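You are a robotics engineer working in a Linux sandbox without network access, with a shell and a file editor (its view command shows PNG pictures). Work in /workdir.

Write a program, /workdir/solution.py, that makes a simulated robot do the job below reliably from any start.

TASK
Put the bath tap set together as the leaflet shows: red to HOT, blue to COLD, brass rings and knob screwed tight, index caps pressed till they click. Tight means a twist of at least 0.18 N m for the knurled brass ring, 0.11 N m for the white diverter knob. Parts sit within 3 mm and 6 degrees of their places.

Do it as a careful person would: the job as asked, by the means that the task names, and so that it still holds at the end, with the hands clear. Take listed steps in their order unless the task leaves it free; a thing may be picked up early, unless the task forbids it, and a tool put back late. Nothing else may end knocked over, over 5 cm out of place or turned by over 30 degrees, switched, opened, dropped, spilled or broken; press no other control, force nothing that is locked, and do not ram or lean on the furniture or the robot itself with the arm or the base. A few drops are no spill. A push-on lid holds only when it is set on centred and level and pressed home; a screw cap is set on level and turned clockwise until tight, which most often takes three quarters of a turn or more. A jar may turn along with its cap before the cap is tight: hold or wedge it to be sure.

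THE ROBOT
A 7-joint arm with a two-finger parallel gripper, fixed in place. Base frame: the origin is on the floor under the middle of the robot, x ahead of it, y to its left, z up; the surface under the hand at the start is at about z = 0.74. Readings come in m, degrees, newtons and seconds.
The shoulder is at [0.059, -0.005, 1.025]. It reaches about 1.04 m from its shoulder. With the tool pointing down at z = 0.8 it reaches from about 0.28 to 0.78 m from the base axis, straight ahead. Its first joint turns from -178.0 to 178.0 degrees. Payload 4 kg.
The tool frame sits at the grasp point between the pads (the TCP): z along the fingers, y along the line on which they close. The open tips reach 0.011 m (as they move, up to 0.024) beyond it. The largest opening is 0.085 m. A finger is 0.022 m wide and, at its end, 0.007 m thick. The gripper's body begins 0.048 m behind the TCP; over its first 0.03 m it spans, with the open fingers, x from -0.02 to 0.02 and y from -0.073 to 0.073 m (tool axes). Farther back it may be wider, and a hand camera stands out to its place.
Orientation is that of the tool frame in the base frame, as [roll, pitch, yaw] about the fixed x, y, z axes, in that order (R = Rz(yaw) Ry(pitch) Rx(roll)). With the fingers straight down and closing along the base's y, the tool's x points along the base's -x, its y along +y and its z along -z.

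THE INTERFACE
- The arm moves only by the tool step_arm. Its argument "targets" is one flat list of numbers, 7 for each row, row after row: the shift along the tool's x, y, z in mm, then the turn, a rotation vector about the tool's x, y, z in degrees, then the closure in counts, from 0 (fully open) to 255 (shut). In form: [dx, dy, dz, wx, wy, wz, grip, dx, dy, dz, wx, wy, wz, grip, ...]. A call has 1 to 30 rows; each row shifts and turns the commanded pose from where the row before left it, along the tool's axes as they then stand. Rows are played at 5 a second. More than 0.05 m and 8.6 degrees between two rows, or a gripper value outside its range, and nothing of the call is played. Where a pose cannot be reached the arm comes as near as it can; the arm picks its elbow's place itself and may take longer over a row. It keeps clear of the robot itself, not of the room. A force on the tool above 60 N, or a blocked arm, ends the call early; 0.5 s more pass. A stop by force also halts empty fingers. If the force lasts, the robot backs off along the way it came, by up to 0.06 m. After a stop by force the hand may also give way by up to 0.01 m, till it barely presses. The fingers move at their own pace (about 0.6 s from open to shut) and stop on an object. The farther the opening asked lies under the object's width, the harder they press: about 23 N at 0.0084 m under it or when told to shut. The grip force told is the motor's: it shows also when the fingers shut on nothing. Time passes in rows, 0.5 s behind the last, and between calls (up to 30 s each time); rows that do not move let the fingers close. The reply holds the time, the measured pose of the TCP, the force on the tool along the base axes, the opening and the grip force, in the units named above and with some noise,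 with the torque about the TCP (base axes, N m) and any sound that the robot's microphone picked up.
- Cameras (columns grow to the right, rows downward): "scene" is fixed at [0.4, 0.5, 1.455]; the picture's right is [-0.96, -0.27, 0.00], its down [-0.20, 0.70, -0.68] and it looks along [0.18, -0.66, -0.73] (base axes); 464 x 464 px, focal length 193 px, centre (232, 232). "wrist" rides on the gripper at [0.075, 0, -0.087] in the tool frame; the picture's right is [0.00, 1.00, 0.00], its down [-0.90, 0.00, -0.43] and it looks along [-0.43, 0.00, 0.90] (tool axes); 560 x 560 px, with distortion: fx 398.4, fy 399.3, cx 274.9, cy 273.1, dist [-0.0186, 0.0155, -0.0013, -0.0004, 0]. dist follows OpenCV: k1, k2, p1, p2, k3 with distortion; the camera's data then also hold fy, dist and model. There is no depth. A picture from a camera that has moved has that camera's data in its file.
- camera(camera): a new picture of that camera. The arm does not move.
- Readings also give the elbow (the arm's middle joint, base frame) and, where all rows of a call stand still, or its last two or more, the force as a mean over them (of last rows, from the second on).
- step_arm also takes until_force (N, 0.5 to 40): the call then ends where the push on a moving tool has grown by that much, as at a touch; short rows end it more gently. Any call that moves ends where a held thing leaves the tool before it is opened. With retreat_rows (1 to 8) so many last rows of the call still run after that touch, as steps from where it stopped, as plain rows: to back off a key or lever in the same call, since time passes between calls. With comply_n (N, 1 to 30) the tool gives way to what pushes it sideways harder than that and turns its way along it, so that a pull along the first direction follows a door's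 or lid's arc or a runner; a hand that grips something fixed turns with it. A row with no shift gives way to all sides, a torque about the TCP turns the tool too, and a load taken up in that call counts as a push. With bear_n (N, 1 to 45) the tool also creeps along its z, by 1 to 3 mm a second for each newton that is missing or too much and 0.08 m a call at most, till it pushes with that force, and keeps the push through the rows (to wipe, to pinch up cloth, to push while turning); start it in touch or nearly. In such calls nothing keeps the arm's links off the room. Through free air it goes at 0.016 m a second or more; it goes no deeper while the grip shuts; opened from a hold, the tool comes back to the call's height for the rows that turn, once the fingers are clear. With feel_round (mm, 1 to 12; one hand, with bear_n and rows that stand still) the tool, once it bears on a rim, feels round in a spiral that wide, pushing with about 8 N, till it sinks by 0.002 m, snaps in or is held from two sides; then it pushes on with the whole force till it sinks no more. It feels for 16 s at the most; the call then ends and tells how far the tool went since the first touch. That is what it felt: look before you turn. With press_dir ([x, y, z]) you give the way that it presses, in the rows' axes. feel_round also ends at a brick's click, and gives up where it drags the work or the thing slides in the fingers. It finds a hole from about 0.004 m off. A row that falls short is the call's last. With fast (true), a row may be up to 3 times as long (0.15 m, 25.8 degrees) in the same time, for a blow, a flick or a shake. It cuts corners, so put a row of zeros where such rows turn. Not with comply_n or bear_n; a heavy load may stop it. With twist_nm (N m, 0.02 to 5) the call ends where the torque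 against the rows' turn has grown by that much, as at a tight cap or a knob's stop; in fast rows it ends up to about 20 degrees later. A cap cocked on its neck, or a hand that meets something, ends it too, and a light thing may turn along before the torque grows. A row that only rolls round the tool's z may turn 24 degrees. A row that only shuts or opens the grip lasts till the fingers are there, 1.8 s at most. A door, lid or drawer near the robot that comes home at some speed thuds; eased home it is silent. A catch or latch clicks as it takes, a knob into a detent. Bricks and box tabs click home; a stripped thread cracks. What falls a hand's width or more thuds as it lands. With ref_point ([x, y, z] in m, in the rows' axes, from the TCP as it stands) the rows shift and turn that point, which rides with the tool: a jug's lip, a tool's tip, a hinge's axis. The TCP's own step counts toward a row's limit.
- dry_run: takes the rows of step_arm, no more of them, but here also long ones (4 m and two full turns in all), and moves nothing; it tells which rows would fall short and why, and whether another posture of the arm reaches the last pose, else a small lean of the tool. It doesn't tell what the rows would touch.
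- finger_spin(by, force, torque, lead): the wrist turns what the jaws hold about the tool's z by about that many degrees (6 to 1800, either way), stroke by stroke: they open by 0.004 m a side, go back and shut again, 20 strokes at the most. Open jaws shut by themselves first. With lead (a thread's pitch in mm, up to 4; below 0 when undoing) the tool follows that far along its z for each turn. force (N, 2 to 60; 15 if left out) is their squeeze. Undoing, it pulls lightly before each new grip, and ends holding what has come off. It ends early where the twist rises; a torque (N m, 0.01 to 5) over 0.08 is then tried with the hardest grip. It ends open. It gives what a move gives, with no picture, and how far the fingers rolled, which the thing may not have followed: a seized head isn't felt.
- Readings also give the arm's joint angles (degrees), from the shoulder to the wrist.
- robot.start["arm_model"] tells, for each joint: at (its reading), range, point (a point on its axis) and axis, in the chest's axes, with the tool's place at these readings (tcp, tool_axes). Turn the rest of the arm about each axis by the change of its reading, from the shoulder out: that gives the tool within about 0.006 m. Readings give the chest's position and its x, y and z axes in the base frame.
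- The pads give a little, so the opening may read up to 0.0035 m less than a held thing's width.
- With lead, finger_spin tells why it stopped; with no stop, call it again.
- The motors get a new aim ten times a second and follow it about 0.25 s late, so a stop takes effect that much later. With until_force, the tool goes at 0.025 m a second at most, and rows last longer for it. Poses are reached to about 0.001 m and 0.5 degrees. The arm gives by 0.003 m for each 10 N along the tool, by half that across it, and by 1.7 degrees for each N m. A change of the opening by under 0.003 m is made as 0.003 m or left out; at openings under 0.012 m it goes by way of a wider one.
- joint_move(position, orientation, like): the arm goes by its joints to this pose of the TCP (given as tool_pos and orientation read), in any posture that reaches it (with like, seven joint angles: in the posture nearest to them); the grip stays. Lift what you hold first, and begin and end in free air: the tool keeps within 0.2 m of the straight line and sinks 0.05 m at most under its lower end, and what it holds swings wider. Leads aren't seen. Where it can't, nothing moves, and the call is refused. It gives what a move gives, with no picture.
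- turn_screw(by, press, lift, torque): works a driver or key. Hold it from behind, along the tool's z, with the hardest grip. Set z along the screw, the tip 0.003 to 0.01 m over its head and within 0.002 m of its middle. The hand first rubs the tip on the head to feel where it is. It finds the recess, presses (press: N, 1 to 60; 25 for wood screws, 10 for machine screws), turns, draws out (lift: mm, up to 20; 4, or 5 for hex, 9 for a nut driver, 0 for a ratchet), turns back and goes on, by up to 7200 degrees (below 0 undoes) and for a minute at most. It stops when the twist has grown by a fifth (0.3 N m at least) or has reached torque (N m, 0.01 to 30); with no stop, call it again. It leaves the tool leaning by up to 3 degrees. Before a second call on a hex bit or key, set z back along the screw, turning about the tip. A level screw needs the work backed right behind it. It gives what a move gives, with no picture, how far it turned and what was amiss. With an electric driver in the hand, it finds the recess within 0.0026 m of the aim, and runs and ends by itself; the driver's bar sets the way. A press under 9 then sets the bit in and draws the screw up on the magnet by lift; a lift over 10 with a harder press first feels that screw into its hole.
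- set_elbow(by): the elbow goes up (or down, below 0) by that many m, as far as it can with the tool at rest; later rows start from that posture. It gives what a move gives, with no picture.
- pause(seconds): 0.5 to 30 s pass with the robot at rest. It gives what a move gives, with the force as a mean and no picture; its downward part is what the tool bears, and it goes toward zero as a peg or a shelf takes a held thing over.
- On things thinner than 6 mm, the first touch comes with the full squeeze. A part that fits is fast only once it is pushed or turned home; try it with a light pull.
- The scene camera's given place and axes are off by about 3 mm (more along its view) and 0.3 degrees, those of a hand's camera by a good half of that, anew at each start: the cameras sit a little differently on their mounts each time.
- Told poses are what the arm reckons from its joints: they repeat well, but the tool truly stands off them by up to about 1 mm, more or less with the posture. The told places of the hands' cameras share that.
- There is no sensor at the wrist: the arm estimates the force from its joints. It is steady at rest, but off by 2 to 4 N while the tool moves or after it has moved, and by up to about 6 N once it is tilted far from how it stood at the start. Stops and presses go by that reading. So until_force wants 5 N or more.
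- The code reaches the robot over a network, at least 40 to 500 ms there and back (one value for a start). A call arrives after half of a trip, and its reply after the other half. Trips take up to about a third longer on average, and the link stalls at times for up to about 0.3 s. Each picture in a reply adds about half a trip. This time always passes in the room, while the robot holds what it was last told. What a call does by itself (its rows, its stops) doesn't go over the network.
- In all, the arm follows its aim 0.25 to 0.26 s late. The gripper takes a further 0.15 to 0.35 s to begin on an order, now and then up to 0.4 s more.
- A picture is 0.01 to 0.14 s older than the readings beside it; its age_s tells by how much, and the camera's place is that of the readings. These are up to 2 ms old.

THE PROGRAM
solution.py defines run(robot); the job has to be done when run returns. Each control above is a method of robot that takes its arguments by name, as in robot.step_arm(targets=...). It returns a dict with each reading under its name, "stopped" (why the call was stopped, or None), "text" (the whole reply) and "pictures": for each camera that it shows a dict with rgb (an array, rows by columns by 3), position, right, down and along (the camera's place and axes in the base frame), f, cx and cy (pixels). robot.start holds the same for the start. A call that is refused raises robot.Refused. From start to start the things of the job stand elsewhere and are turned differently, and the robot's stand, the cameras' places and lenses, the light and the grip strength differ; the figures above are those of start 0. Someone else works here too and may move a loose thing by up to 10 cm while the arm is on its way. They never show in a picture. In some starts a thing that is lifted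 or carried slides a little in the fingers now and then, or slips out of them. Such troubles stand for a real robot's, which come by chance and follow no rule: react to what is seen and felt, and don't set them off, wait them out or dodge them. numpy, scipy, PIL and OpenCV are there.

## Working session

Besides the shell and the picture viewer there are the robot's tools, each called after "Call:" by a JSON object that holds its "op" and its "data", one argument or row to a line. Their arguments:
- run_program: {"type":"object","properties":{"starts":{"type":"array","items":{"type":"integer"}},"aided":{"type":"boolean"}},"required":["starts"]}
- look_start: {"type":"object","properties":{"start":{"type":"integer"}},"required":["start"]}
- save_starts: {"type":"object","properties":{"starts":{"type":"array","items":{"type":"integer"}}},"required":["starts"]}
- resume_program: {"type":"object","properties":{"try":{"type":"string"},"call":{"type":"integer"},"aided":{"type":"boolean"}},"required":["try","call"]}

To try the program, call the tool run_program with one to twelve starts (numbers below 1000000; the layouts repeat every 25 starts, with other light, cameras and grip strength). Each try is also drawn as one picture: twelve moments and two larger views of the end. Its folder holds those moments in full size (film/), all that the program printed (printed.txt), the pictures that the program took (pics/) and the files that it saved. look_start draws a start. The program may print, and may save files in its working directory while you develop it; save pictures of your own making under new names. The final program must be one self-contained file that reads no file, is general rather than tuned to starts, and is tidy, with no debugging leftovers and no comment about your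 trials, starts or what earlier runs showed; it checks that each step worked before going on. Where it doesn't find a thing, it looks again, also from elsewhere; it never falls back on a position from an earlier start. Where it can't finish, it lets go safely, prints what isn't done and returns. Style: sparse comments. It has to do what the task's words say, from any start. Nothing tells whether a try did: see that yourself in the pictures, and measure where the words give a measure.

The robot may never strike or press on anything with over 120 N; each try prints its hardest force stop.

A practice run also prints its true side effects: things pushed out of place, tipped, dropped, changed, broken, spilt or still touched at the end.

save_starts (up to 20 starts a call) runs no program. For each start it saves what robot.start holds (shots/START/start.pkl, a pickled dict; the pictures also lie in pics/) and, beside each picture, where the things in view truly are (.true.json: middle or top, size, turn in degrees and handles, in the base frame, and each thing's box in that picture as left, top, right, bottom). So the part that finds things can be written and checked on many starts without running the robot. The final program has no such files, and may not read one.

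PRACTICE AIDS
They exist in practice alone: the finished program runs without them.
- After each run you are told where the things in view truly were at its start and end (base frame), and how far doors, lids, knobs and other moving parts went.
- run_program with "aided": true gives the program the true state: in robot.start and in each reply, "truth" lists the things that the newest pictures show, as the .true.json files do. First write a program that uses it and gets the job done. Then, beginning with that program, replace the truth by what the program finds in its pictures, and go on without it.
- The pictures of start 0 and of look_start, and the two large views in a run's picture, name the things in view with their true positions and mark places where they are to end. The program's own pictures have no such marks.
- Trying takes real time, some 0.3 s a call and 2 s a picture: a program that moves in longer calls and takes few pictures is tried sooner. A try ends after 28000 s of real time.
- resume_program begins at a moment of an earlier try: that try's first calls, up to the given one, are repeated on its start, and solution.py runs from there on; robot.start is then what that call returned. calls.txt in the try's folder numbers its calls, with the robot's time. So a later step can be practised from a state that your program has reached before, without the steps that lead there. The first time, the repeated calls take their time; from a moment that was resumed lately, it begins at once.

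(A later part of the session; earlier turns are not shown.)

```bash
cd /workdir && cat src/e_view.py src/g_plan.py
```

```text
# ---------------------------------------------------------------- pictures

COLOURS = ["blue", "red", "brass", "wood", "green", "other", "white", "dark", "grey"]
BOARD_COLOUR = np.array([66, 88, 73])


def classify(image):
    r, g, b = image.transpose(2, 0, 1) + 4
    warm, yellow, light = np.log(r / g), np.log(g / b), (r + g + b) / 3
    rules = [yellow < -0.17,
             (warm > 0.38) & (yellow < warm - 0.12),
             yellow > np.clip(0.4 + warm, 0.42, 0.72),
             (warm > 0.11) & (yellow > 0.14) & (light > 56) & (light < 205),
             (warm < -0.14) & (light < 115) & (light > 28),
             warm < -0.25,
             light > 175,
             light < 92]
    return np.select(rules, range(len(rules)), len(rules))


def disc(radius):
    return cv2.getStructuringElement(cv2.MORPH_ELLIPSE, (2 * radius + 1,) * 2)


class Lens:
    """What has been learnt about a camera during this run."""

    def __init__(self):
        self.mount = Pose()
        self.gain = np.ones(3)
        self.slack = 18


class View:
    def __init__(self, picture, lens, tool=None, opening=WIDEST):
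        self.lens, self.tool, self.opening = lens, tool, opening
        u, _, vt = np.linalg.svd(np.c_[picture["right"], picture["down"], picture["along"]])
        self.told = Pose(u @ vt, picture["position"])
        self.image = cv2.GaussianBlur(picture["rgb"].astype(np.float32), (0, 0), 0.7)
        self.scale = np.array([picture["f"], picture.get("fy", picture["f"])])
        self.centre = np.array([picture["cx"], picture["cy"]])
        self.dist = np.array(picture.get("dist", np.zeros(5)), float)
        self.update()

    def update(self):
        self.pose = self.told @ self.lens.mount
        self.colours = classify(cv2.GaussianBlur(self.image, (0, 0), 0.7) * self.lens.gain)
        dx, dy = [cv2.Sobel(np.sqrt(self.image * self.lens.gain + 10), -1, *d) * 2.5 for d in ((1, 0), (0, 1))]
        grain = np.stack([(dx * dx - dy * dy).sum(2), 2 * (dx * dy).sum(2)], -1)
        self.grain = cv2.GaussianBlur(grain / (np.linalg.norm(grain, axis=2, keepdims=True) + 100), (0, 0), 1.2)
        self.free = np.pad(np.ones(np.subtract(self.colours.shape, 6), np.uint8), 3)
        if self.tool is not None:
            hand = self.silhouette(hand_pieces(round(self.opening / MM))[:11], self.tool)
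            self.free &= 1 - cv2.dilate(hand, disc(self.lens.slack))

    def without(self, things, margin=2):
        """The same view, with these (pieces, pose) left out of account."""
        other = copy(self)
        for pieces, pose in things:
            other.free = other.free & (1 - cv2.dilate(self.silhouette(pieces, pose), disc(margin)))
        return other

    def project(self, points, pose=None):
        q = (pose or self.pose).local(points)
        x, y = [np.clip(q[..., i] / np.maximum(q[..., 2], 0.01), -3, 3) for i in (0, 1)]
        k1, k2, p1, p2 = self.dist[:4]
        r = x * x + y * y
        g = 1 + k1 * np.minimum(r, 1.5) + k2 * np.minimum(r, 1.5) ** 2
        return np.stack([x * g + 2 * p1 * x * y + p2 * (r + 2 * x * x),
                         y * g + 2 * p2 * x * y + p1 * (r + 2 * y * y)], -1) * self.scale + self.centre

    def ground(self, pixels, z):
        """Where the rays through the pixels meet the level z."""
        flat = cv2.undistortPoints((np.reshape(pixels, (-1, 1, 2)) - self.centre) / self.scale, np.eye(3), self.dist)
        rays = np.c_[flat[:, 0], np.ones(len(flat))] @ self.pose.R.T
        return self.pose.p + rays * (z - self.pose.p[2]) / np.minimum(rays[:, 2:], -0.05)

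    def pick(self, layer, pixels):
        at = np.clip(np.round(pixels), 0, np.subtract(layer.shape[1::-1], 1)).astype(int)
        return layer[at[..., 1], at[..., 0]]

    def shows(self, points):
        return self.pick(self.free, self.project(points)) > 0

    def has(self, *colours):
        return np.isin(self.colours, [COLOURS.index(c) for c in colours]).astype(np.uint8) & self.free

    def blobs(self, mask):
        count, index = cv2.connectedComponents(mask)
        sizes = np.bincount(index.ravel())
        return [np.argwhere(index == i)[:, ::-1] for i in range(1, count) if sizes[i] > 40]

    def density(self, point):
        """Pixels per millimetre at that place."""
        return self.scale[0] / self.pose.local(point)[2] * MM

    def silhouette(self, pieces, pose):
        mask = np.zeros(self.image.shape[:2], np.uint8)
        for piece in pieces:
            hull = cv2.convexHull(np.round(self.project(pose(piece.corners)) * 8).astype(np.int32))
            cv2.fillConvexPoly(mask, hull, 1, cv2.LINE_8, 3)
        return mask

    def cover(self, kind, pose, shifts):
        """How much of the part's outline has its colours (in mm2) at each of the shifts, and how much is in view."""
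        mask = self.silhouette(kind.shape.pieces, pose)
        x, y, w, h = cv2.boundingRect(mask)
        if not w:
            return np.zeros(len(shifts)), 0.0
        middle = pose(kind.shape.middle)
        moves = self.project(middle + shifts) - self.project(middle)
        pad = int(np.abs(moves).max()) + 1
        window = slice(max(y - pad, 0), y + h + pad), slice(max(x - pad, 0), x + w + pad)
        worth = np.float32([kind.colours.get(c, -1) for c in COLOURS])[self.colours[window]] * self.free[window]
        sums = cv2.filter2D(worth, -1, mask[y:y + h, x:x + w].astype(np.float32), borderType=cv2.BORDER_CONSTANT)
        sums = self.pick(sums, moves + (x + w // 2 - window[1].start, y + h // 2 - window[0].start))
        return sums / self.density(middle) ** 2, (mask & self.free).sum() / self.density(middle) ** 2

    def contour(self, shape, pose, others=()):
        """The shape's edge points that nothing hides: in its own frame, in pixels, and their steps in pixels."""
        points, steps = shape.edges(pose.local(self.pose.p))
        world = pose(points)
        pixels = self.project(world)
        keep = self.pick(self.free, pixels) > 0
        for other, where in others:
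            keep[keep] = ~other.blocks(where.local(world[keep]), where.local(self.pose.p))
        ahead = self.project(pose(points[keep] + 0.01 * steps[keep]))
        return points[keep], pixels[keep], (ahead - pixels[keep]) * 100

    def echo(self, shape, pose, shifts):
        """Roughly how many millimetres of the shape's edges meet edges that run the same way, at each of the shifts."""
        _, pixels, steps = self.contour(shape, pose)
        middle, (x, y) = pose(shape.middle), steps[::2].T
        grain = self.pick(self.grain, pixels[::2, None] + self.project(middle + shifts) - self.project(middle))
        expected = np.c_[y * y - x * x, -2 * x * y] / (np.hypot(x, y)[:, None] + 1e-9)
        return 2 * np.einsum("psk,pk->s", grain, expected) / self.density(middle)

    def match(self, pixels, steps, reach):
        """For each point: the edge's normal, how far along it the picture's edge lies, and how clear that is."""
        across = unit(steps)[:, ::-1] * [-1, 1]
        offsets = np.arange(-reach - 1, reach + 1.01, 0.5)
        spots = (pixels[:, None] + across[:, None] * offsets[:, None]).astype(np.float32)
        aside = unit(steps)[:, None].astype(np.float32)
        line = sum(cv2.remap(self.image, spots + k * aside, None, cv2.INTER_LINEAR) for k in (-1, 0, 1))
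        line = np.sqrt(line * self.lens.gain / 3 + 10)
        slope = np.linalg.norm(line[:, 2:] - line[:, :-2], axis=2) * 20
        before, here, after = slope[:, :-2], slope[:, 1:-1], slope[:, 2:]
        offsets = offsets[2:-2]
        merit = ((here >= before) & (here >= after)) * self.pick(self.free, spots[:, 2:-2]) * np.minimum(here, 25)
        merit = merit * np.exp(-0.5 * (offsets / (0.6 * reach)) ** 2)
        best = np.arange(len(pixels)), merit.argmax(1)
        a, b, c = before[best], here[best], after[best]
        miss = offsets[best[1]] + np.clip(0.25 * (a - c) / np.minimum(a - 2 * b + c, -1e-6), -0.25, 0.25)
        return across, miss, np.clip((b - 3) / 12, 0, 1) * (merit[best] > 0)


def fit(shape, views, place, spread, reaches, others=(), mount=None):
    """The values, 0 give or take `spread`, for which place(values) lays the shape on the pictures' edges.

    With `mount`, the camera's place on the hand depends on the values too."""
    values = np.zeros(len(spread))
    prior = np.diag(1 / np.square(spread))
    for reach in reaches:
        tried = values + 1e-5 * np.eye(len(values))
        pose, poses = place(values), [place(v) for v in tried]
        normal, pull = prior.copy(), -prior @ values
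        for view in views:
            if mount:
                view.pose = view.told @ mount(values)
            points, pixels, steps = view.contour(shape, pose, others)
            if len(points):
                across, miss, clear = view.match(pixels, steps, reach)
                weight = clear / (1 + (miss / (0.3 * reach)) ** 2) * np.minimum(np.linalg.norm(steps, axis=1), 8) / 3
                moved = ([view.project(p(points), view.told @ mount(v)) for p, v in zip(poses, tried)] if mount
                         else view.project([p(points) for p in poses]))
                rate = ((moved - pixels) * across).sum(2) / 1e-5
                normal += (rate * weight) @ rate.T
                pull += rate @ (weight * miss)
        values = values + np.linalg.solve(normal, pull)
    return values


def outline(shape, pose, views, others=()):
    """How many millimetres of the shape's edges the pictures bear out, and how many they should show."""
    seen, total = 0.0, 1e-6
    for view in views:
        points, pixels, steps = view.contour(shape, pose, others)
        if len(points):
            density = view.density(pose(shape.middle))
            _, miss, clear = view.match(pixels, steps, max(2, round(density)))
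            length = np.linalg.norm(steps, axis=1) / density
            seen += length @ (clear * np.exp(-0.5 * (miss / (0.6 + 0.25 * density)) ** 2))
            total += length.sum()
    return seen, total


class Sighting:
    """A part at some pose, with how well the pictures agree."""

    def __init__(self, kind, pose, views, others=()):
        self.kind, self.pose = kind, pose
        covers = [view.cover(kind, pose, np.zeros((1, 3))) for view in views]
        covered, area = sum(c[0] for c, _ in covers), sum(a for _, a in covers)
        seen, length = outline(kind.shape, pose, views, others)
        self.colour, self.edge = covered / max(area, 1), seen / length
        self.score = covered / 8 + seen - 0.3 * length
        self.in_view = max([view.shows(pose(kind.points)).mean() for view in views], default=0)

    @property
    def middle(self):
        return self.pose(self.kind.shape.middle)

    @property
    def tilt(self):
        return angle(self.pose.axis, UP)
# ---------------------------------------------------------------- planning

PLAY = 12 * MM
CAMERA = np.array([0.075, 0, -0.087])
DOWNWARD = np.diag([1.0, -1.0, -1.0])
Grip = namedtuple("Grip", "cost width pose")
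Plan = namedtuple("Plan", "cost width pick held target")


@lru_cache(None)
def hand_points(width_mm):
    """Points on the hand, opened round a thing of that width and shut on it, and the margin that each needs."""
    pieces = hand_pieces(min(width_mm + round(PLAY / MM), 85))
    fine = [pieces[i].skin(6 * MM) for i in (0, 1, 5, 6)] + [hand_pieces(width_mm)[i].corners for i in (0, 5)]
    coarse = [piece.skin(16 * MM) for i, piece in enumerate(pieces) if i not in (0, 1, 5, 6)]
    fine, coarse = np.concatenate(fine), np.concatenate(coarse)
    return np.r_[fine, coarse], np.repeat([0, 6 * MM], [len(fine), len(coarse)])


def crowding(world, tool, width, ignore=None, wanted=6 * MM):
    """The cost of having the hand there; infinite where it would touch something."""
    points, margins = hand_points(round(width / MM))
    points = tool(points)
    gap = (world.gaps(points, ignore) - margins).min()
    if gap < 1.2 * MM:
        return np.inf
    return 4 * max(1 - gap / wanted, 0) ** 2 + min(max(0.01 - world.from_clutter(points).min(), 0) / 0.012, 5) ** 2


def effort(tool):
    lean, cost = angle(tool.axis, -UP), strain(tool)
    return np.inf if lean > 62 or cost == np.inf else cost + (lean / 45) ** 2 + (posture(tool)[6] / 160) ** 2


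@lru_cache(None)
def grips(kind, pitch):
    """Ways to hold the part with the fingers that many degrees off its axis, the firmest first."""
    R, found = turn([0, 1, 0], pitch) @ DOWNWARD, []
    for (radius, low, high), aside, depth in product(kind.bands, (0, -5, 5), np.arange(2, 19, 1.5)):
        tip = tip_depth(2 * radius)
        pose = Pose(R, (low + high) / 2 * UP - R @ [aside * MM, 0, tip - depth * MM])
        line = pose.local(np.linspace(low, high, 40)[:, None] * UP)
        on_pad = (np.abs(line[:, 0]) < 10 * MM) & (line[:, 2] < tip - 0.7 * MM) & (line[:, 2] > tip - 30 * MM)
        held, wanted = on_pad.mean() * (high - low), min(high - low, 14 * MM if radius > 5 * MM else 26 * MM)
        if held > 0.35 * wanted and pose.local(kind.points)[:, 2].min() > -0.044:
            found.append(Grip(6 * max(1 - held / wanted, 0) ** 2 + 0.1 * bool(aside) + depth / 60, 2 * radius, pose))
    return sorted(found, key=lambda grip: grip.cost)


def spun(kind, pose):
    """The part's pose turned about its own axis in all the ways that look the same."""
    if not kind.period:
        level = np.cross(UP, pose.axis if abs(pose.axis[2]) < 0.999 else pose.p - SHOULDER)
        pose = pose @ Pose(turn(UP, azimuth(level @ pose.R) - 90))
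    return [pose @ Pose(turn(UP, spin)) for spin in range(0, 360, kind.period or 15)]


def plan_move(world, part, targets, steepest=170, limit=60):
    """The cheapest way to take the part to one of the targets, which come as (cost, pose)."""
    kind, best = part.kind, Plan(limit, 0, None, None, None)
    targets = [(cost, pose) for cost, target in targets for pose in spun(kind, target)]
    places, picks = {}, []
    for pitch in range(-steepest, steepest + 1, 10):
        if grips(kind, pitch):
            sample = grips(kind, pitch)[0].pose
            sources = [(effort(pose @ sample), pose) for pose in spun(kind, part.pose)]
            if min(cost for cost, _ in sources) < limit:
                places[pitch] = sorted([(cost + effort(pose @ sample), pose) for cost, pose in targets],
                                       key=lambda place: place[0])[:10]
                picks += [(cost + abs(pitch) / 40, pitch, pose) for cost, pose in sources]
    for pick_cost, pitch, source in sorted(picks, key=lambda pick: pick[0] + places[pick[1]][0][0]):
        misses = 0
        for grip in grips(kind, pitch):
            cost, pick = pick_cost + grip.cost, source @ grip.pose
            if cost + places[pitch][0][0] >= best.cost or misses > 5:
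                break
            tips = np.concatenate([hand_pieces(round(grip.width / MM))[i].corners for i in (0, 5)])
            if world.gaps(pick(tips), part).min() < 4 * MM:
                continue
            if world.gaps((places[pitch][0][1] @ grip.pose)(tips), part).min() < 2 * MM:
                continue
            misses += 1
            cost += crowding(world, pick, grip.width, part)
            if cost + places[pitch][0][0] < best.cost:
                cost += crowding(world, pick.shifted(-0.03 * pick.axis), grip.width, part)
            for place_cost, target in places[pitch]:
                if cost + place_cost < best.cost:
                    total = cost + place_cost + crowding(world, target @ grip.pose, grip.width, part, 4 * MM)
                    if total < best.cost:
                        best = Plan(total, grip.width, pick, grip.pose.inv, target)
    return best if best.pick else None


def resting_places(world, kind, near, tilt, ignore=None):
    """Free places on the board where the part can be put down upright, or else on its side."""
    spots = world.board(level_grid(0.27, 0.015))
    spots = spots[np.abs(world.board.local(spots)[:, 1]) < 0.08]
    things = [s.middle for s in world.loose if s is not ignore] + list(world.body(BODY.corners))
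    room = np.linalg.norm((spots[:, None] - things)[..., :2], axis=2).min(1)
    room = np.minimum(room, BODY.distance(world.body.local(spots + 0.01 * UP)))
    reach = np.linalg.norm((spots - SHOULDER)[:, :2], axis=1)
    costs = (np.maximum(0.085 - room, 0) / 0.02) ** 2 + ((reach - 0.52) / 0.1) ** 2 + np.linalg.norm(spots - near, axis=1) / 0.15
    targets = []
    for _ in range(2):
        spot, cost = spots[costs.argmin()], costs.min()
        costs[np.linalg.norm(spots - spot, axis=1) < 0.08] = np.inf
        outward = azimuth(spot - SHOULDER)
        attitudes = [(0, turn(UP, outward + a)) for a in range(0, kind.period or 1, 30)]
        if tilt > 50:
            lean = np.degrees(np.arctan2(kind.foot, kind.shape.middle[2])) * 0.4
            attitudes += [(1, turn(heading(outward + a), lean)) for a in range(0, 360, 45)]
            attitudes += [(12 + extra, turn(heading(outward + a), side)) for a in (0, 180, 45, 135, 225, 315)
                          for extra, side in ((0, 90), (2, 102))]
        targets += [(cost + extra, world.rest(kind, R, spot, BOARD_TOP + MM)) for extra, R in attitudes]
    return targets


def plan_view(world, point, width, distances, apart=(), spins=(0, -45, 45, -90, 90), aims=None):
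    """A tool pose that shows the point, from another side than the camera positions in `apart`."""
    outward, options = azimuth(point - SHOULDER), []
    for spin, lean, (back, aside), distance in product(
            spins, (0, 12, 24, 36), aims or [*product((8, 20), (-21, 0, 21)), (34, 0)], distances):
        R = tool_axes(turn(heading(outward - 90), lean) @ -UP, outward + spin)
        sight = R @ unit([-np.tan(np.radians(back)), np.tan(np.radians(aside)), 1])
        tool = Pose(R, point - distance * sight - R @ CAMERA)
        cost = strain(tool) + (spin / 70) ** 2 + (lean / 30) ** 2 + (distance - distances[0]) / 0.04
        cost += ((angle(sight, -UP) - 27) / 12) ** 2 + sum(max(36 - angle(point - eye, sight), 0) ** 2 / 60 for eye in apart)
        options.append((cost, tool))
    best, ring = (np.inf, None), point + level_grid(0.015, 0.015)
    for cost, tool in sorted(options, key=lambda option: option[0]):
        if cost >= best[0]:
            break
        if world.body:
            cost += crowding(world, tool, width, wanted=0.03)
            for pieces, pose in [(FITTINGS, world.body)] * int(point[2] < 0.8):
                cost += 8 * np.any([p.blocks(pose.local(ring), pose.local(tool(CAMERA))) for p in pieces], 0).mean()
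        best = min(best, (cost, tool), key=lambda option: option[0])
    return best[1]


def plan_route(world, arm, goal, load):
    """Poses from the present one to the goal, raised as far as the hand and the points of its load need."""
    at, degrees = arm.between(arm.aim, goal, arm.joints[6])
    length = np.linalg.norm((goal.p - arm.aim.p)[:2])
    count = int(max(np.linalg.norm(goal.p - arm.aim.p) / 0.03, degrees / 7.5)) + 1
    poses = [at(i / count) for i in range(count + 1)]
    points, margins = hand_points(max(round((arm.width - PLAY) / MM), 0))
    points, margins = np.r_[points, load], np.r_[margins, np.zeros(len(load))]
    heights = []
    for pose in poses[1:-1]:
        for lift in np.arange(0, 0.25, 0.01):
            there = pose(points) + lift * UP
            if (world.gaps(there) - margins).min() > 0.016 and world.from_clutter(there).min() > -lift / 6:
                break
        heights.append(pose.p[2] + lift if lift else 0)
    needed = np.array([0, 0, *heights, 0, 0])
    needed = np.max([needed[:-2], needed[1:-1], needed[2:]], 0)
    steps = np.arange(count + 1)
    needed = (needed - np.abs(steps - steps[:, None]) * max(length / count, 0.012)).max(1)
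    raised = [pose.shifted(max(z - pose.p[2], 0) * UP) for pose, z in zip(poses, needed)]
    return [pose for i, pose in enumerate(raised) if 0 < i < count or pose.p[2] > poses[i].p[2]] + [goal]
```

```bash
cd /workdir && cat src/f_world.py dev/trace.py dev/build.sh; ls runs | tail -30; ls runs/015_start0 runs/012_start0
```

```text
# ---------------------------------------------------------------- what is where

STOCK = {RED_CARTRIDGE: 1, BLUE_CARTRIDGE: 1, RING: 2, SHROUD: 2, COLLAR: 1, KNOB: 1, HANDLE: 2, RED_CAP: 1, BLUE_CAP: 1}
CELL = 0.01
GRID = np.stack([*np.meshgrid(*[np.arange(-120, 121) * CELL] * 2), np.full((241, 241), TABLE + 5 * MM)], -1)


def slid(pose):
    """For fitting something that stands flat: a shift along x and y and a turn about the vertical."""
    return lambda v: pose.nudged([v[0], v[1], 0, 0, 0, v[2]])


def level_grid(reach, step):
    steps = np.arange(-reach, reach + step / 2, step)
    return np.array([(x, y, 0) for x in steps for y in steps])


def find_board(view):
    r, g, b = view.pick(view.image, view.project(GRID)).transpose(2, 0, 1) + 4
    green = np.float32((g > 1.12 * r) & (g > b) & view.shows(GRID))
    around, best = GRID[80:161, 80:161], (0.0, None)
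    for yaw in range(0, 180, 3):
        frame = Pose(turn(UP, yaw), (0, 0, BOARD_TOP))
        out = BOARD.distance(frame.local(around))
        fits = cv2.filter2D(green, -1, np.float32((out < 0) - (0 < out) * (out < 0.04) * 1.0) / (out < 0).sum())
        row, column = np.unravel_index(fits.argmax(), fits.shape)
        if fits.max() > best[0]:
            best = fits.max(), frame.shifted(GRID[row, column] * [1, 1, 0])
    return best[1] if best[0] > 0.35 else None


Fitted = namedtuple("Fitted", "step kind pose")


class World:
    def __init__(self, board):
        self.board = board
        self.body = None
        self.bare = np.zeros(GRID.shape[:2], bool)
        self.clutter = np.ones(GRID.shape[:2])
        self.loose = []
        self.fitted = []

    # -- the board, the body and what stands around them

    def settle_board(self, views):
        lens = views[0].lens
        spots = self.board(level_grid(0.3, 0.01) * [1, 0.3, 1])
        shades = np.concatenate([v.pick(v.image, v.project(spots))[v.shows(spots)] for v in views])
        lens.gain = BOARD_COLOUR / np.median(shades[shades[:, 1] > shades[:, 0]], 0)
        for view in views:
            view.update()
        place = slid(self.board)
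        self.board = place(fit(BOARD, views, place, [0.02, 0.02, 0.05], [25, 16, 10, 6, 4]))

    def find_body(self, views):
        """Each patch that could be a label suggests where the body stands."""
        guesses = [self.body] if self.body else []
        for view, (colour, label) in product(views, LABELS.items()):
            for blob in view.blobs(cv2.morphologyEx(view.has(colour), cv2.MORPH_CLOSE, disc(2))):
                (x, y), sides, yaw = cv2.minAreaRect(np.float32(view.ground(blob, BOARD_TOP + label[2])[:, :2] / MM))
                if 36 < max(sides) < 62 and 8 < min(sides) < 24:
                    for flip in (0, 180):
                        R = turn(UP, yaw + flip + 90 * (sides[1] > sides[0]))
                        guess = Pose(R, np.array([x * MM, y * MM, BOARD_TOP + label[2]]) - R @ label)
                        if all(np.linalg.norm(guess.p - other.p) > 6 * MM for other in guesses):
                            guesses.append(guess)
        fits = [self.fit_body(guess, views) for guess in guesses]
        merit, pose = max(fits, key=lambda f: f[0], default=(0, None))
        if merit > 0:
            self.body = pose
        return merit > 0

    def board_edge(self, point):
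        """The outward direction of the board's long edge nearest to the point, and how far beyond it that lies."""
        across = self.board.local(point)[1]
        return self.board.R[:, 1] * np.sign(across), abs(across) - 0.12

    def stances(self, guess):
        """The body stands flat or, where it overhangs the board, perhaps with one end down on the table."""
        flat = Pose(turn(UP, azimuth(guess.R[:, 0])), (*guess.p[:2], BOARD_TOP))
        outward, beyond = self.board_edge(flat.p)
        ends = beyond + (flat(PLINTH.corners) - flat.p) @ outward
        if ends.min() > 0:
            return [flat.shifted((TABLE - BOARD_TOP) * UP)]
        if beyond < -0.03:
            return [flat]
        hinge = Pose(p=flat.p - beyond * outward)
        tip = Pose(turn(np.cross(UP, outward), np.degrees((BOARD_TOP - TABLE) / ends.max())))
        return [flat, hinge @ tip @ hinge.inv @ flat]

    def fit_body(self, guess, views):
        views = [view.without(self.fitted_pieces(guess), 4) for view in views]
        shifts, fits = level_grid(0.012, MM), []
        for stance in self.stances(guess):
            tries = [stance.nudged([0, 0, 0, 0, 0, a]) for a in (-0.04, -0.02, 0, 0.02, 0.04)]
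            echoes = np.array([sum(view.echo(BODY, pose, shifts) for view in views) for pose in tries])
            place = slid(tries[echoes.max(1).argmax()].shifted(shifts[echoes.max(0).argmax()]))
            pose = place(fit(BODY, views, place, [0.005, 0.005, 0.05], [4, 3, 2, 2]))
            seen, length = outline(BODY, pose, views)
            fits.append((seen - 0.35 * length - 20, pose))
        return max(fits, key=lambda f: f[0])

    def track_body(self, views):
        merit, pose = self.fit_body(self.body, views)
        if merit > 0:
            self.body = pose
        return merit > 0

    def calibrate(self, views):
        """Finds the camera's true place on the hand from how the body seems to shift as the hand rolls."""
        rates, shifts = [0.05 * np.eye(5)], [np.zeros(5)]
        for view in views:
            merit, pose = self.fit_body(self.body, [view])
            if merit > 0:
                ray = pose.p + 0.06 * UP - view.pose.p
                rates.append(np.c_[np.eye(2), ((np.outer(ray, UP) / ray[2] - np.eye(3)) @ view.pose.R)[:2]])
                shifts.append((pose.p - self.body.p)[:2])
        rough = np.linalg.lstsq(np.concatenate(rates), np.concatenate(shifts))[0]
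        place, lens = slid(self.body.shifted([*rough[:2], 0])), views[0].lens

        def mount(v):
            return lens.mount.shifted(rough[2:]).nudged(v[3:])
        values = fit(BODY, views, place, [0.01, 0.01, 0.1] + [0.003] * 3 + [0.004] * 3, [5, 4, 3, 3, 2, 2], mount=mount)
        self.body, lens.mount, lens.slack = place(values), mount(values), 4
        for view in views:
            view.update()
        return all(self.shows_body(view) for view in views)

    def shows_body(self, view):
        seen, length = outline(BODY, self.body, [view.without(self.fitted_pieces(self.body), 4)])
        return seen > 0.42 * length + 20

    def map_clutter(self, views):
        """Signed distance from the large patches beside the board that no picture has shown to be bare table."""
        self.bare |= BOARD.distance(self.board.local(GRID)) < CELL
        self.bare |= BODY.distance(self.body.local(GRID)) < 0.05
        for view in views:
            wood = cv2.blur(np.float32(view.has("wood")), (5, 5))
            self.bare |= view.pick(wood, view.project(GRID)) > 0.9
        taken = cv2.morphologyEx(np.uint8(~self.bare), cv2.MORPH_CLOSE, disc(1))
        taken = cv2.morphologyEx(taken, cv2.MORPH_OPEN, disc(4))
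        outside, inside = [cv2.distanceTransform(m, cv2.DIST_L2, 5) for m in (1 - taken, taken)]
        self.clutter = (outside - inside) * CELL

    def from_clutter(self, points):
        """Whatever stands around is taken to lean away from the board, as the leaflet does."""
        q = self.board.local(points)
        away = unit(np.stack([q[..., 0] - np.clip(q[..., 0], -0.22, 0.22), q[..., 1], 0 * q[..., 2]], -1))
        foot = self.board(q - away * np.clip(q[..., 2:], 0, 0.27) / 2)
        at = np.clip(np.round(foot[..., :2] / CELL).astype(int) + 120, 0, 240)
        return np.maximum(self.clutter[at[..., 1], at[..., 0]], q[..., 2] - 0.27)

    def level(self, point):
        """The height of what a thing would stand on there."""
        if PLINTH.distance(self.body.local(point) * [1, 1, 0] + 0.01 * UP) < 0:
            return self.body.p[2] + 22 * MM
        return BOARD_TOP if BOARD.distance(self.board.local(point) * [1, 1, 0] - 0.005 * UP) < 0 else TABLE

    def fitted_pieces(self, body):
        return [(s.kind.shape.pieces, body @ s.pose) for s in self.fitted]

    # -- the loose parts

    def rest(self, kind, R, middle, level):
        low = (kind.shape.corners @ R[2]).min()
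        return Pose(R, (*(middle - R @ kind.shape.middle)[:2], level - low))

    def attitudes(self, kind, spot, closely):
        """Levels and orientations in which a part could lie there; the flat ones come marked."""
        around = level_grid(kind.shape.size, kind.shape.size / 2)
        levels = np.array([self.level(spot + shift) for shift in around])
        poses = [(level, tilt, way, True) for level, tilt in product(set(levels), kind.rests)
                 for way in (range(0, 360, 20 if closely else 30) if tilt % 180 else [0])]
        if np.ptp(levels):
            downhill = azimuth((levels.mean() - levels) @ around)
            poses += [(levels.min(), tilt, downhill + way, False) for tilt in (16, 32, 65, 115, 148, 164)
                      for way in (-25, 0, 25)]
        if closely:
            poses += [(levels.min(), tilt, way, False) for tilt in (55, 125) for way in range(0, 360, 45)]
        for level, tilt, way, flat in poses:
            for spin in range(0, kind.period or 1, 15 if flat else 30) if tilt <= max(kind.rests) else ():
                yield level, turn(heading(way + 90), tilt) @ turn(UP, spin), flat

    def refine(self, kind, pose, level, flat, views):
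        middle, lying = pose(kind.shape.middle), abs(pose.axis[2]) < 0.1

        def place(v):
            R = cv2.Rodrigues(v[3:])[0] @ pose.R
            return self.rest(kind, R, middle + v[:3], level).shifted(v[2] * UP)
        lean = 0.25 if not flat else 0.02 if lying else 1e-6
        spread = [0.01, 0.01, 1e-6 if flat else 0.5 * MM, lean, lean, 0.3]
        density = np.mean([view.density(middle) for view in views])
        reaches = [max(2, round(mm * density)) for mm in (4, 3, 2, 1.5, 1, 1)]
        found = Sighting(kind, place(fit(kind.shape, views, place, spread, reaches)), views)
        found.score *= 0.92 if not flat else 0.95 if pose.axis[2] < 0.9 else 1
        return found

    def recognise(self, kind, spot, views, closely):
        """The best way to lay a part of this kind on what the pictures show near the spot."""
        shifts, guesses = level_grid(0.02, 2 * MM), []
        for level, R, flat in self.attitudes(kind, spot, closely):
            pose = self.rest(kind, R, spot, level)
            merit = sum(view.cover(kind, pose, shifts)[0] / 12 + view.echo(kind.shape, pose, shifts) for view in views)
            guesses.append((merit.max(), pose.shifted(shifts[merit.argmax()]), level, flat))
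        guesses.sort(key=lambda g: -g[0])
        groups, found = [], []
        for merit, pose, level, flat in guesses:
            group = flat, level, round(pose.axis[2]) if flat else pose.axis[2] > 0
            doubtful = closely and len(found) < 36 and all(s.edge < 0.72 for s in found)
            if doubtful or group not in groups and merit > 0.7 * guesses[0][0]:
                groups.append(group)
                found.append(self.refine(kind, pose, level, flat, views))
        return max(found, key=lambda s: s.score, default=None)

    def candidates(self, spot, views):
        """The kinds whose colours and size suit what is at the spot."""
        shifts, covers = level_grid(0.02, 2 * MM), {}
        for kind in STOCK:
            poses = [self.rest(kind, turn(UP, a), spot, self.level(spot)) for a in range(0, kind.period or 1, 30)]
            covers[kind] = max(sum(view.cover(kind, pose, shifts)[0] for view in views).max() for pose in poses)
        return [kind for kind in STOCK if covers[kind] > max(0.5 * max(covers.values()), 40)]

    def patches(self, views):
        """What the pictures show that is neither board nor table, as (view number, pixels); upright sights first."""
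        patches = []
        for i, view in enumerate(views):
            mask = cv2.morphologyEx(view.free - view.has("green", "wood"), cv2.MORPH_OPEN, disc(2))
            for blob in view.blobs(mask):
                spot = view.ground(blob.mean(0), BOARD_TOP)[0]
                if len(blob) / view.density(spot) ** 2 < 7000 and self.from_clutter(spot) > 0:
                    patches.append((angle(view.pose.p - spot, UP), i, blob))
        return [patch[1:] for patch in sorted(patches, key=lambda patch: patch[0])]

    def observe(self, views, focus=None):
        """Brings the loose parts up to date with the pictures; those at the focus are measured closely."""
        def close(point):
            return focus is not None and np.linalg.norm((point - focus)[:2]) < 0.035

        def showing(point):
            return [view for view in views if view.shows(point)][:4]

        def accept(part, among):
            among.append(part)
            views[:] = [view.without([(part.kind.shape.pieces, part.pose)], 3) for view in views]
        views = [view.without([(FITTINGS + PLINTH_SIDES, self.body), *self.fitted_pieces(self.body)]) for view in views]
        found, unseen, tried = [], [], []
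        for part in self.loose:
            clear = [view for view in views if view.shows(part.pose(part.kind.points)).mean() > 0.8]
            again = Sighting(part.kind, part.pose, clear)
            if not close(part.middle) and (not clear or again.colour > 0.3 and again.edge > 0.25):
                accept(part, found if clear else unseen)
        patches = self.patches(views)
        while patches:
            i, blob = patches.pop(0)
            blob = blob[views[i].pick(views[i].free, blob) > 0]
            if not len(blob):
                continue
            spot = views[i].ground(blob.mean(0), BOARD_TOP + 0.01)[0]
            if (len(blob) / views[i].density(spot) ** 2 < 70 or not showing(spot)
                    or any(np.linalg.norm(spot - other) < 0.006 for other in tried)):
                continue
            tried.append(spot)
            options = [self.recognise(kind, spot, showing(spot), close(spot))
                       for kind in self.candidates(spot, showing(spot))]
            best = max(filter(None, options), key=lambda s: s.score, default=None)
            if (best and best.in_view > 0.6 and best.colour > 0.3 and best.edge > 0.42
                    and BODY.distance(self.body.local(best.pose(best.kind.points))).min() > -4 * MM):
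                accept(best, found)
                patches.append((i, blob))
        self.loose = []
        for part in sorted(found, key=lambda s: -s.edge) + unseen:
            if [s.kind for s in self.loose + self.fitted].count(part.kind) < STOCK[part.kind]:
                self.loose.append(part)

    # -- parts on the body and in the hand

    def on_seat(self, step, views):
        """The step's part, if it is somewhere on the line above its seat."""
        kind, seat = step.kind, self.body @ Pose(p=(step.x, 0, step.home))
        others = [(s.kind.shape, self.body @ s.pose) for s in self.fitted if s.step.x == step.x] + [(BODY, self.body)]
        shifts = np.arange(-2 * MM, step.top + 3 * MM - step.home, MM)[:, None] * seat.axis
        found = []
        for spin in range(0, kind.period or 1, 15):
            pose = seat @ Pose(turn(UP, spin))
            merit = sum(view.cover(kind, pose, shifts)[0] / 12 + view.echo(kind.shape, pose, shifts) for view in views)
            found.append((merit.max(), pose.shifted(shifts[merit.argmax()])))
        sightings = []
        for pose in (max(found, key=lambda f: f[0])[1], seat, seat.shifted((step.rest - step.home) * seat.axis)):
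            values = fit(kind.shape, views, pose.nudged, [MM, MM, 3 * MM, 0.04, 0.04, 0.1], [7, 5, 4, 3, 2, 2], others)
            sightings.append(Sighting(kind, pose.nudged(values), views, others))
        best = max(sightings, key=lambda s: s.score)
        return best if best.edge > 0.42 and best.colour > 0.15 else None

    def guide(self, step, view):
        """The frame of what the step's part slides onto: the cartridge's stem may lean in its socket."""
        stack = [s for s in self.fitted if s.step.x == step.x]
        if step.x == MIDDLE or not stack:
            return self.body @ Pose(p=(step.x, 0, 0))
        cartridge, pose = stack[0], self.body @ stack[0].pose
        others = [(s.kind.shape, self.body @ s.pose) for s in stack[1:]]

        def place(v):
            return pose.nudged([0, 0, 0, *v, 0])
        pose = place(fit(STEM, [view], place, [0.015, 0.015], [7, 5, 4, 3, 2], others))
        return Pose(swing(self.body.axis, pose.axis) @ self.body.R, pose([0, 0, -cartridge.pose.p[2]]))

    def in_hand(self, kind, expected, view):
        """Where the part sits in the tool's frame; it may have slid or swung between the pads."""
        pad = Pose(p=(0, 0, tip_depth(view.opening) - 0.008))

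        def measure(start, spread):
            def place(v):
                swung = Pose(cv2.Rodrigues(np.array([0, v[3], 0]))[0], v[:3])
                return view.tool @ pad @ swung @ pad.inv @ start
            return Sighting(kind, place(fit(kind.shape, [view], place, spread, [8, 6, 4, 3, 3])), [view])
        firm = measure(expected, [0.4 * MM, 0.2 * MM, 0.4 * MM, 0.015])
        shifts, guesses = level_grid(0.014, MM)[:, [0, 2, 1]], []
        for pitch in range(-40, 41, 8):
            pose = pad @ Pose(turn([0, 1, 0], pitch)) @ pad.inv @ expected
            there, moves = view.tool @ pose, shifts @ view.tool.R.T
            merit = view.cover(kind, there, moves)[0] / 12 + view.echo(kind.shape, there, moves)
            merit *= 1 - np.abs(shifts) @ [12, 0, 4]
            guesses.append((merit.max(), pose.shifted(shifts[merit.argmax()])))
        slipped = [measure(pose, [2 * MM, 0.2 * MM, 3 * MM, 0.1]) for _, pose in sorted(guesses, key=lambda g: -g[0])[:3]]
        slipped = max(slipped, key=lambda s: s.score)
        unmoved = np.abs(view.project(firm.middle) - view.project((view.tool @ expected)(kind.shape.middle))).max() < 4
        best = firm if unmoved and firm.edge > slipped.edge - 0.12 else slipped
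        return view.tool.inv @ best.pose if best.edge > 0.35 else None

    # -- room to move

    def gaps(self, points, ignore=None):
        """Each point's distance from the firm things. The level surfaces are known better and count as farther."""
        gaps = np.minimum(points[:, 2] - TABLE, BOARD.distance(self.board.local(points))) + 3 * MM
        things = [(s.kind.shape, s.pose) for s in self.loose if s is not ignore]
        if self.body:
            things += [(BODY, self.body)] + [(s.kind.shape, self.body @ s.pose) for s in self.fitted]
        for shape, pose in things:
            q = pose.local(points)
            near = ((q > shape.low - 0.03) & (q < shape.high + 0.03)).all(1)
            if near.any():
                gaps[near] = np.minimum(gaps[near], shape.distance(q[near]))
        return gaps


# ======== development trace
import time, pickle, traceback
OUT = open('out.txt', 'w', 1); SHOTS = []; JOB = [None]; DEPTH = [0]; TRUTH = {}
np.set_printoptions(precision=1, suppress=True, linewidth=200, floatmode='fixed')
def log(*a): OUT.write('%6.1f %s' % (JOB[0].arm.reply['time_s'] if JOB[0] and hasattr(JOB[0], 'arm') else 0, ' ' * DEPTH[0]) + ' '.join(map(str, a)) + '\n')
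def show(x):
    if isinstance(x, Plan): return 'plan c%.1f pitch %.0f tip %.1f lean %.0f tilt %.0f' % (x.cost, angle(x.held.axis, -UP), x.held.local([0, 0, tip_depth(x.width)])[2] * 1000, angle(x.pick.axis, -UP), angle(x.target.axis, UP))
    if isinstance(x, Sighting): return '%s %s tilt %.0f c%.2f e%.2f' % (x.kind.name, x.middle * 1000, x.tilt, x.colour, x.edge)
    if isinstance(x, Pose): return '%s t%.1f y%.1f' % (x.p * 1000, angle(x.axis, UP), azimuth(x.R[:, 0]))
    if isinstance(x, (Step, Kind)): return x.name
    if isinstance(x, (bool, np.bool_, str, type(None))): return str(x)
    return '.'
def hook(cls, name, enter=False, extra=None):
    old = getattr(cls, name)
    def new(self, *a, **k):
        if enter: log('>' + name, *[show(x) for x in a[:1]])
        DEPTH[0] += enter
        try: r = old(self, *a, **k)
        finally: DEPTH[0] -= enter
        e = extra(self, a, r) if extra else ''
        if e is not None: log(name, show(r), e)
        return r
    setattr(cls, name, new)
for n in ('fit_part', 'search', 'find_body', 'lay_aside', 'reseat', 'unscrew', 'put_down'): hook(Job, n, True, lambda s, a, r: None)
hook(Job, 'survey', False, lambda s, a, r: 'mount %s body %s loose %d' % (s.lens.mount.offset(Pose()) * ([1e3] * 3 + [57] * 3), show(s.world.body), len(s.world.loose)))
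for n in ('locate', 'check', 'screw', 'press'): hook(Job, n)
hook(Job, 'grasp', False, lambda s, a, r: 'w %.1f miss %s' % (s.arm.width * 1000, (s.arm.pose.p - a[1].p) * 1000))
hook(Job, 'lower', False, lambda s, a, r: s.held and 'foot %s rest %.1f F %s' % ((s.world.body.local((s.arm.pose @ s.held).p) - [a[0].x, 0, 0]) * 1000, a[0].rest * 1000, s.arm.force))
hook(Job, 'travel', False, lambda s, a, r: None if r else 'miss %s j %s' % (s.arm.pose.offset(a[0]) * ([1e3] * 3 + [57] * 3), s.arm.joints))
hook(Job, 'unwind', False, lambda s, a, r: s.arm.joints)
hook(World, 'calibrate'); hook(World, 'find_body', False, lambda s, a, r: show(s.body))
hook(World, 'track_body', False, lambda s, a, r: None if r else '')
hook(World, 'on_seat', False, lambda s, a, r: None if r and r.edge > 0.6 else '')
hook(World, 'in_hand', False, lambda s, a, r: r and 'change %s' % (r.offset(a[1]) * ([1e3] * 3 + [57] * 3)))
hook(World, 'guide', False, lambda s, a, r: 'tip %s body %s' % ((s.body.local(r([0, 0, a[0].top])) - [a[0].x, 0, 0])[:2] * 1000, show(s.body)))
_pm = plan_move
def plan_move(*a, **k):
    r = _pm(*a, **k); log(show(r)); return r
_read = Arm.read
def read(self, reply):
    r = _read(self, reply)
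    odd = [l for l in reply['text'].splitlines() if any(w in l for w in ('heard', 'short', 'felt', 'rolled'))]
    if r or odd: log('  !', (r or '')[:90], '|'.join(odd)[:150], 'z %.1f' % (self.pose.p[2] * 1000), 'F', self.force)
    return r
Arm.read = read
_pic = Job.picture
def picture(self):
    v = _pic(self); w = self.world
    SHOTS.append(dict(t=self.arm.reply['time_s'], tool=(v.tool.R, v.tool.p), w=v.opening, told=(v.told.R, v.told.p), scale=v.scale, centre=v.centre, dist=v.dist,
        mount=(self.lens.mount.R, self.lens.mount.p), gain=self.lens.gain, board=(w.board.R, w.board.p), body=w.body and (w.body.R, w.body.p), bare=np.packbits(w.bare),
        held=self.kind and (self.kind.name, self.held.R, self.held.p), fitted=[(s.step.name, s.pose.R, s.pose.p) for s in w.fitted],
        loose=[(s.kind.name, s.pose.R, s.pose.p) for s in w.loose]))
    return v
Job.picture = picture
_init = Job.__init__
def init(self, robot): JOB[0] = self; _init(self, robot)
Job.__init__ = init
_run = run
def run(robot):
    try: _run(robot)
    except Exception: log(traceback.format_exc()); raise
    finally: log('end cpu %.0f' % time.process_time()); pickle.dump(SHOTS, open('shots.pkl', 'wb'))
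#!/bin/bash
# build.sh [extra files]
cd /workdir; python3 - "$@" <<'EOP'
import sys,glob
open('solution.py','w').write('\n\n'.join(open(f).read() for f in sorted(glob.glob('src/*.py')))+''.join(open(f).read() for f in sys.argv[1:]))
EOP
python3 -m py_compile solution.py && wc -l solution.py; python3 -m pyflakes solution.py 2>/dev/null | head; git add -A src dev >/dev/null 2>&1; git -c user.name=a -c user.email=a@b commit -qm wip >/dev/null 2>&1; true
009_start1
010_start1
011_start0
011_start1
011_start10
011_start11
011_start2
011_start3
011_start4
011_start5
011_start6
011_start7
011_start8
011_start9
012_start0
012_start1
012_start10
012_start11
012_start2
012_start3
012_start4
012_start5
012_start6
012_start7
012_start8
012_start9
013_start2
013_start6
014_start2
015_start0
runs/012_start0:
calls.txt
film.png
log.pkl
out.txt
printed.txt
solution.py

runs/015_start0:
calls.txt
film.png
out.txt
printed.txt
shots.pkl
solution.py
```

```bash
cd /workdir && ls -a && sed -i 's#git add -A src dev.*#mkdir -p bak; tar czf bak/src_$(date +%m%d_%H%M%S).tgz src dev/*.py; true#' dev/build.sh && dev/build.sh dev/trace.py && ls bak && nproc && free -g
```

```text
.
..
__pycache__
dev
old
pics
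runs
shots
solution.py
src
start0
v
1716 solution.py
src_0103_204545.tgz
2
               total        used        free      shared  buff/cache   available
Mem:               3           0           3           0           0           3
Swap:              0           0           0
```

Call:
{"op": "run_program", "data": {
  "starts": [0,6,10]
}}

```text
start 0: the program ran to its end; ended at 1166 s after 394 calls; force stops 0; side effects: none; picture: runs/016_start0/film.png
truly, at the start (base frame, m): bath tap body middle [0.611, 0.013, 0.802], turned -103.0 degrees; red tap cartridge middle [0.748, 0.165, 0.788], turned -36.0 degrees; chrome shroud middle [0.542, 0.239, 0.763], turned -54.0 degrees; cross handle middle [0.651, 0.189, 0.762], turned -58.0 degrees; blue tap cartridge middle [0.691, -0.163, 0.788], turned 108.0 degrees; chrome shroud middle [0.546, -0.276, 0.765], turned -41.0 degrees; cross handle middle [0.57, -0.201, 0.762], turned -109.0 degrees; black diverter collar middle [0.474, 0.009, 0.748], turned 70.0 degrees; knurled brass ring middle [0.786, 0.247, 0.761], turned 60.0 degrees; red index cap middle [0.587, 0.326, 0.756], turned 4.0 degrees; knurled brass ring middle [0.645, -0.26, 0.761], turned -131.0 degrees; blue index cap middle [0.468, -0.171, 0.756], turned 146.0 degrees; white diverter knob middle [0.501, -0.136, 0.762], turned -103.0 degrees; folded pyjama top middle [0.513, -0.441, 0.771], turned -102.0 degrees; folded pyjama top middle [0.524, -0.439, 0.75], turned -104.0 degrees
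truly, at the end (base frame, m): bath tap body middle [0.612, 0.013, 0.802], turned -103.0 degrees; red tap cartridge middle [0.667, 0.078, 0.846], turned -42.0 degrees; chrome shroud middle [0.668, 0.077, 0.837], turned -104.0 degrees; cross handle middle [0.652, 0.187, 0.762], turned -58.0 degrees; blue tap cartridge middle [0.634, -0.069, 0.846], turned 115.0 degrees; chrome shroud middle [0.634, -0.069, 0.837], turned -19.0 degrees; cross handle middle [0.57, -0.201, 0.762], turned -109.0 degrees; black diverter collar middle [0.651, 0.004, 0.836], turned 71.0 degrees; knurled brass ring middle [0.667, 0.078, 0.836], turned 41.0 degrees; red index cap middle [0.587, 0.326, 0.756], turned 4.0 degrees; white diverter knob middle [0.651, 0.004, 0.856], turned -83.0 degrees; green work board middle [0.621, 0.011, 0.745], turned -103.0 degrees; tap leaflet middle [0.907, -0.008, 0.873], turned -102.0 degrees; yellow pyjama top middle [0.715, 0.465, 0.772], its own corners (two of the hem, then the upper outer ends) [[0.702, 0.386, 0.741], [0.709, 0.459, 0.741], [0.822, 0.491, 0.741], [0.628, 0.428, 0.741]], the middle of its top edge [0.755, 0.541, 0.745], 20% lying open
Stopped: the cross handle (HOT) could not be picked up. Not done: cross handle (HOT), cross handle (COLD), red index cap (HOT), blue index cap (COLD).

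start 6: the program ran to its end; ended at 1049 s after 384 calls; force stops 0; side effects: none; picture: runs/016_start6/film.png
truly, at the start (base frame, m): bath tap body middle [0.199, -0.533, 0.802], turned -99.0 degrees; red tap cartridge middle [0.223, -0.705, 0.788], turned -103.0 degrees; chrome shroud middle [0.477, -0.7, 0.765], turned -30.0 degrees; cross handle middle [0.354, -0.604, 0.762], turned -143.0 degrees; blue tap cartridge middle [0.015, -0.669, 0.788], turned -8.0 degrees; chrome shroud middle [-0.092, -0.543, 0.765], turned 172.0 degrees; cross handle middle [-0.003, -0.555, 0.762], turned -143.0 degrees; black diverter collar middle [0.34, -0.474, 0.748], turned 64.0 degrees; knurled brass ring middle [0.438, -0.49, 0.757], turned 2.0 degrees; red index cap middle [0.46, -0.59, 0.756], turned -32.0 degrees; knurled brass ring middle [-0.116, -0.659, 0.761], turned 55.0 degrees; blue index cap middle [-0.084, -0.463, 0.756], turned 159.0 degrees; white diverter knob middle [-0.009, -0.485, 0.762], turned 81.0 degrees; green work board middle [0.174, -0.59, 0.745], turned 172.0 degrees
truly, at the end (base frame, m): bath tap body middle [0.199, -0.533, 0.802], turned -99.0 degrees; red tap cartridge middle [0.251, -0.465, 0.846], turned -94.0 degrees; chrome shroud middle [0.227, -0.614, 0.837], turned -46.0 degrees; cross handle middle [0.356, -0.603, 0.762], turned -143.0 degrees; blue tap cartridge middle [0.227, -0.614, 0.846], turned 12.0 degrees; chrome shroud middle [0.251, -0.465, 0.837], turned -150.0 degrees; cross handle middle [-0.003, -0.556, 0.762], turned -143.0 degrees; black diverter collar middle [0.239, -0.54, 0.836], turned 112.0 degrees; knurled brass ring middle [0.227, -0.614, 0.836], turned -50.0 degrees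; red index cap middle [0.46, -0.59, 0.756], turned -32.0 degrees; blue index cap middle [-0.084, -0.463, 0.756], turned 159.0 degrees; white diverter knob middle [0.239, -0.54, 0.856], turned 108.0 degrees; green work board middle [0.174, -0.59, 0.745], turned 172.0 degrees; tap leaflet middle [0.164, -0.861, 0.873], turned 173.0 degrees; yellow pyjama top middle [0.634, -0.643, 0.772], its own corners (two of the hem, then the upper outer ends) [[0.555, -0.637, 0.741], [0.628, -0.639, 0.741], [0.669, -0.748, 0.741], [0.59, -0.56, 0.741]], the middle of its top edge [0.714, -0.677, 0.745], 20% lying open
Stopped: the cross handle (COLD) could not be picked up. Not done: cross handle (HOT), cross handle (COLD), red index cap (HOT), blue index cap (COLD).

start 10: the program ran to its end; ended at 1273 s after 418 calls; force stops 0; side effects: none; picture: runs/016_start10/film.png
truly, at the start (base frame, m): bath tap body middle [0.274, -0.531, 0.802], turned -147.0 degrees; red tap cartridge middle [0.405, -0.597, 0.788], turned 26.0 degrees; chrome shroud middle [0.412, -0.284, 0.761], turned 38.0 degrees; cross handle middle [0.457, -0.432, 0.762], turned -130.0 degrees; blue tap cartridge middle [0.171, -0.688, 0.788], turned 149.0 degrees; chrome shroud middle [0.048, -0.68, 0.765], turned -147.0 degrees; cross handle middle [0.123, -0.63, 0.762], turned -102.0 degrees; black diverter collar middle [0.375, -0.375, 0.758], turned -147.0 degrees; knurled brass ring middle [0.562, -0.423, 0.761], turned -137.0 degrees; red index cap middle [0.535, -0.492, 0.756], turned -68.0 degrees; knurled brass ring middle [0.09, -0.724, 0.761], turned 122.0 degrees; blue index cap middle [0.031, -0.543, 0.746], turned 179.0 degrees; white diverter knob middle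 [0.115, -0.772, 0.762], turned 53.0 degrees; green work board middle [0.279, -0.54, 0.745], turned -147.0 degrees
truly, at the end (base frame, m): bath tap body middle [0.274, -0.532, 0.802], turned -147.0 degrees; red tap cartridge middle [0.359, -0.524, 0.846], turned 25.0 degrees; chrome shroud middle [0.234, -0.605, 0.837], turned -44.0 degrees; cross handle middle [0.459, -0.431, 0.762], turned -130.0 degrees; chrome shroud middle [0.358, -0.523, 0.837], turned -116.0 degrees; cross handle middle [0.124, -0.63, 0.762], turned -102.0 degrees; black diverter collar middle [0.296, -0.565, 0.836], turned -165.0 degrees; knurled brass ring middle [0.359, -0.524, 0.836], turned -173.0 degrees; red index cap middle [0.535, -0.492, 0.756], turned -68.0 degrees; blue index cap middle [0.031, -0.543, 0.746], turned 179.0 degrees; white diverter knob middle [0.296, -0.565, 0.856], turned 68.0 degrees; green work board middle [0.279, -0.54, 0.745], turned -147.0 degrees; yellow pyjama top middle [0.661, -0.277, 0.772], its own corners (two of the hem, then the upper outer ends) [[0.598, -0.325, 0.741], [0.653, -0.278, 0.741], [0.756, -0.332, 0.741], [0.573, -0.243, 0.741]], the middle of its top edge [0.743, -0.25, 0.745], 20% lying open; tap leaflet middle [0.475, -0.763, 0.873], turned -146.0 degrees
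Stopped: the cross handle (HOT) could not be picked up. Not done: cross handle (HOT), cross handle (COLD), red index cap (HOT), blue index cap (COLD).
```

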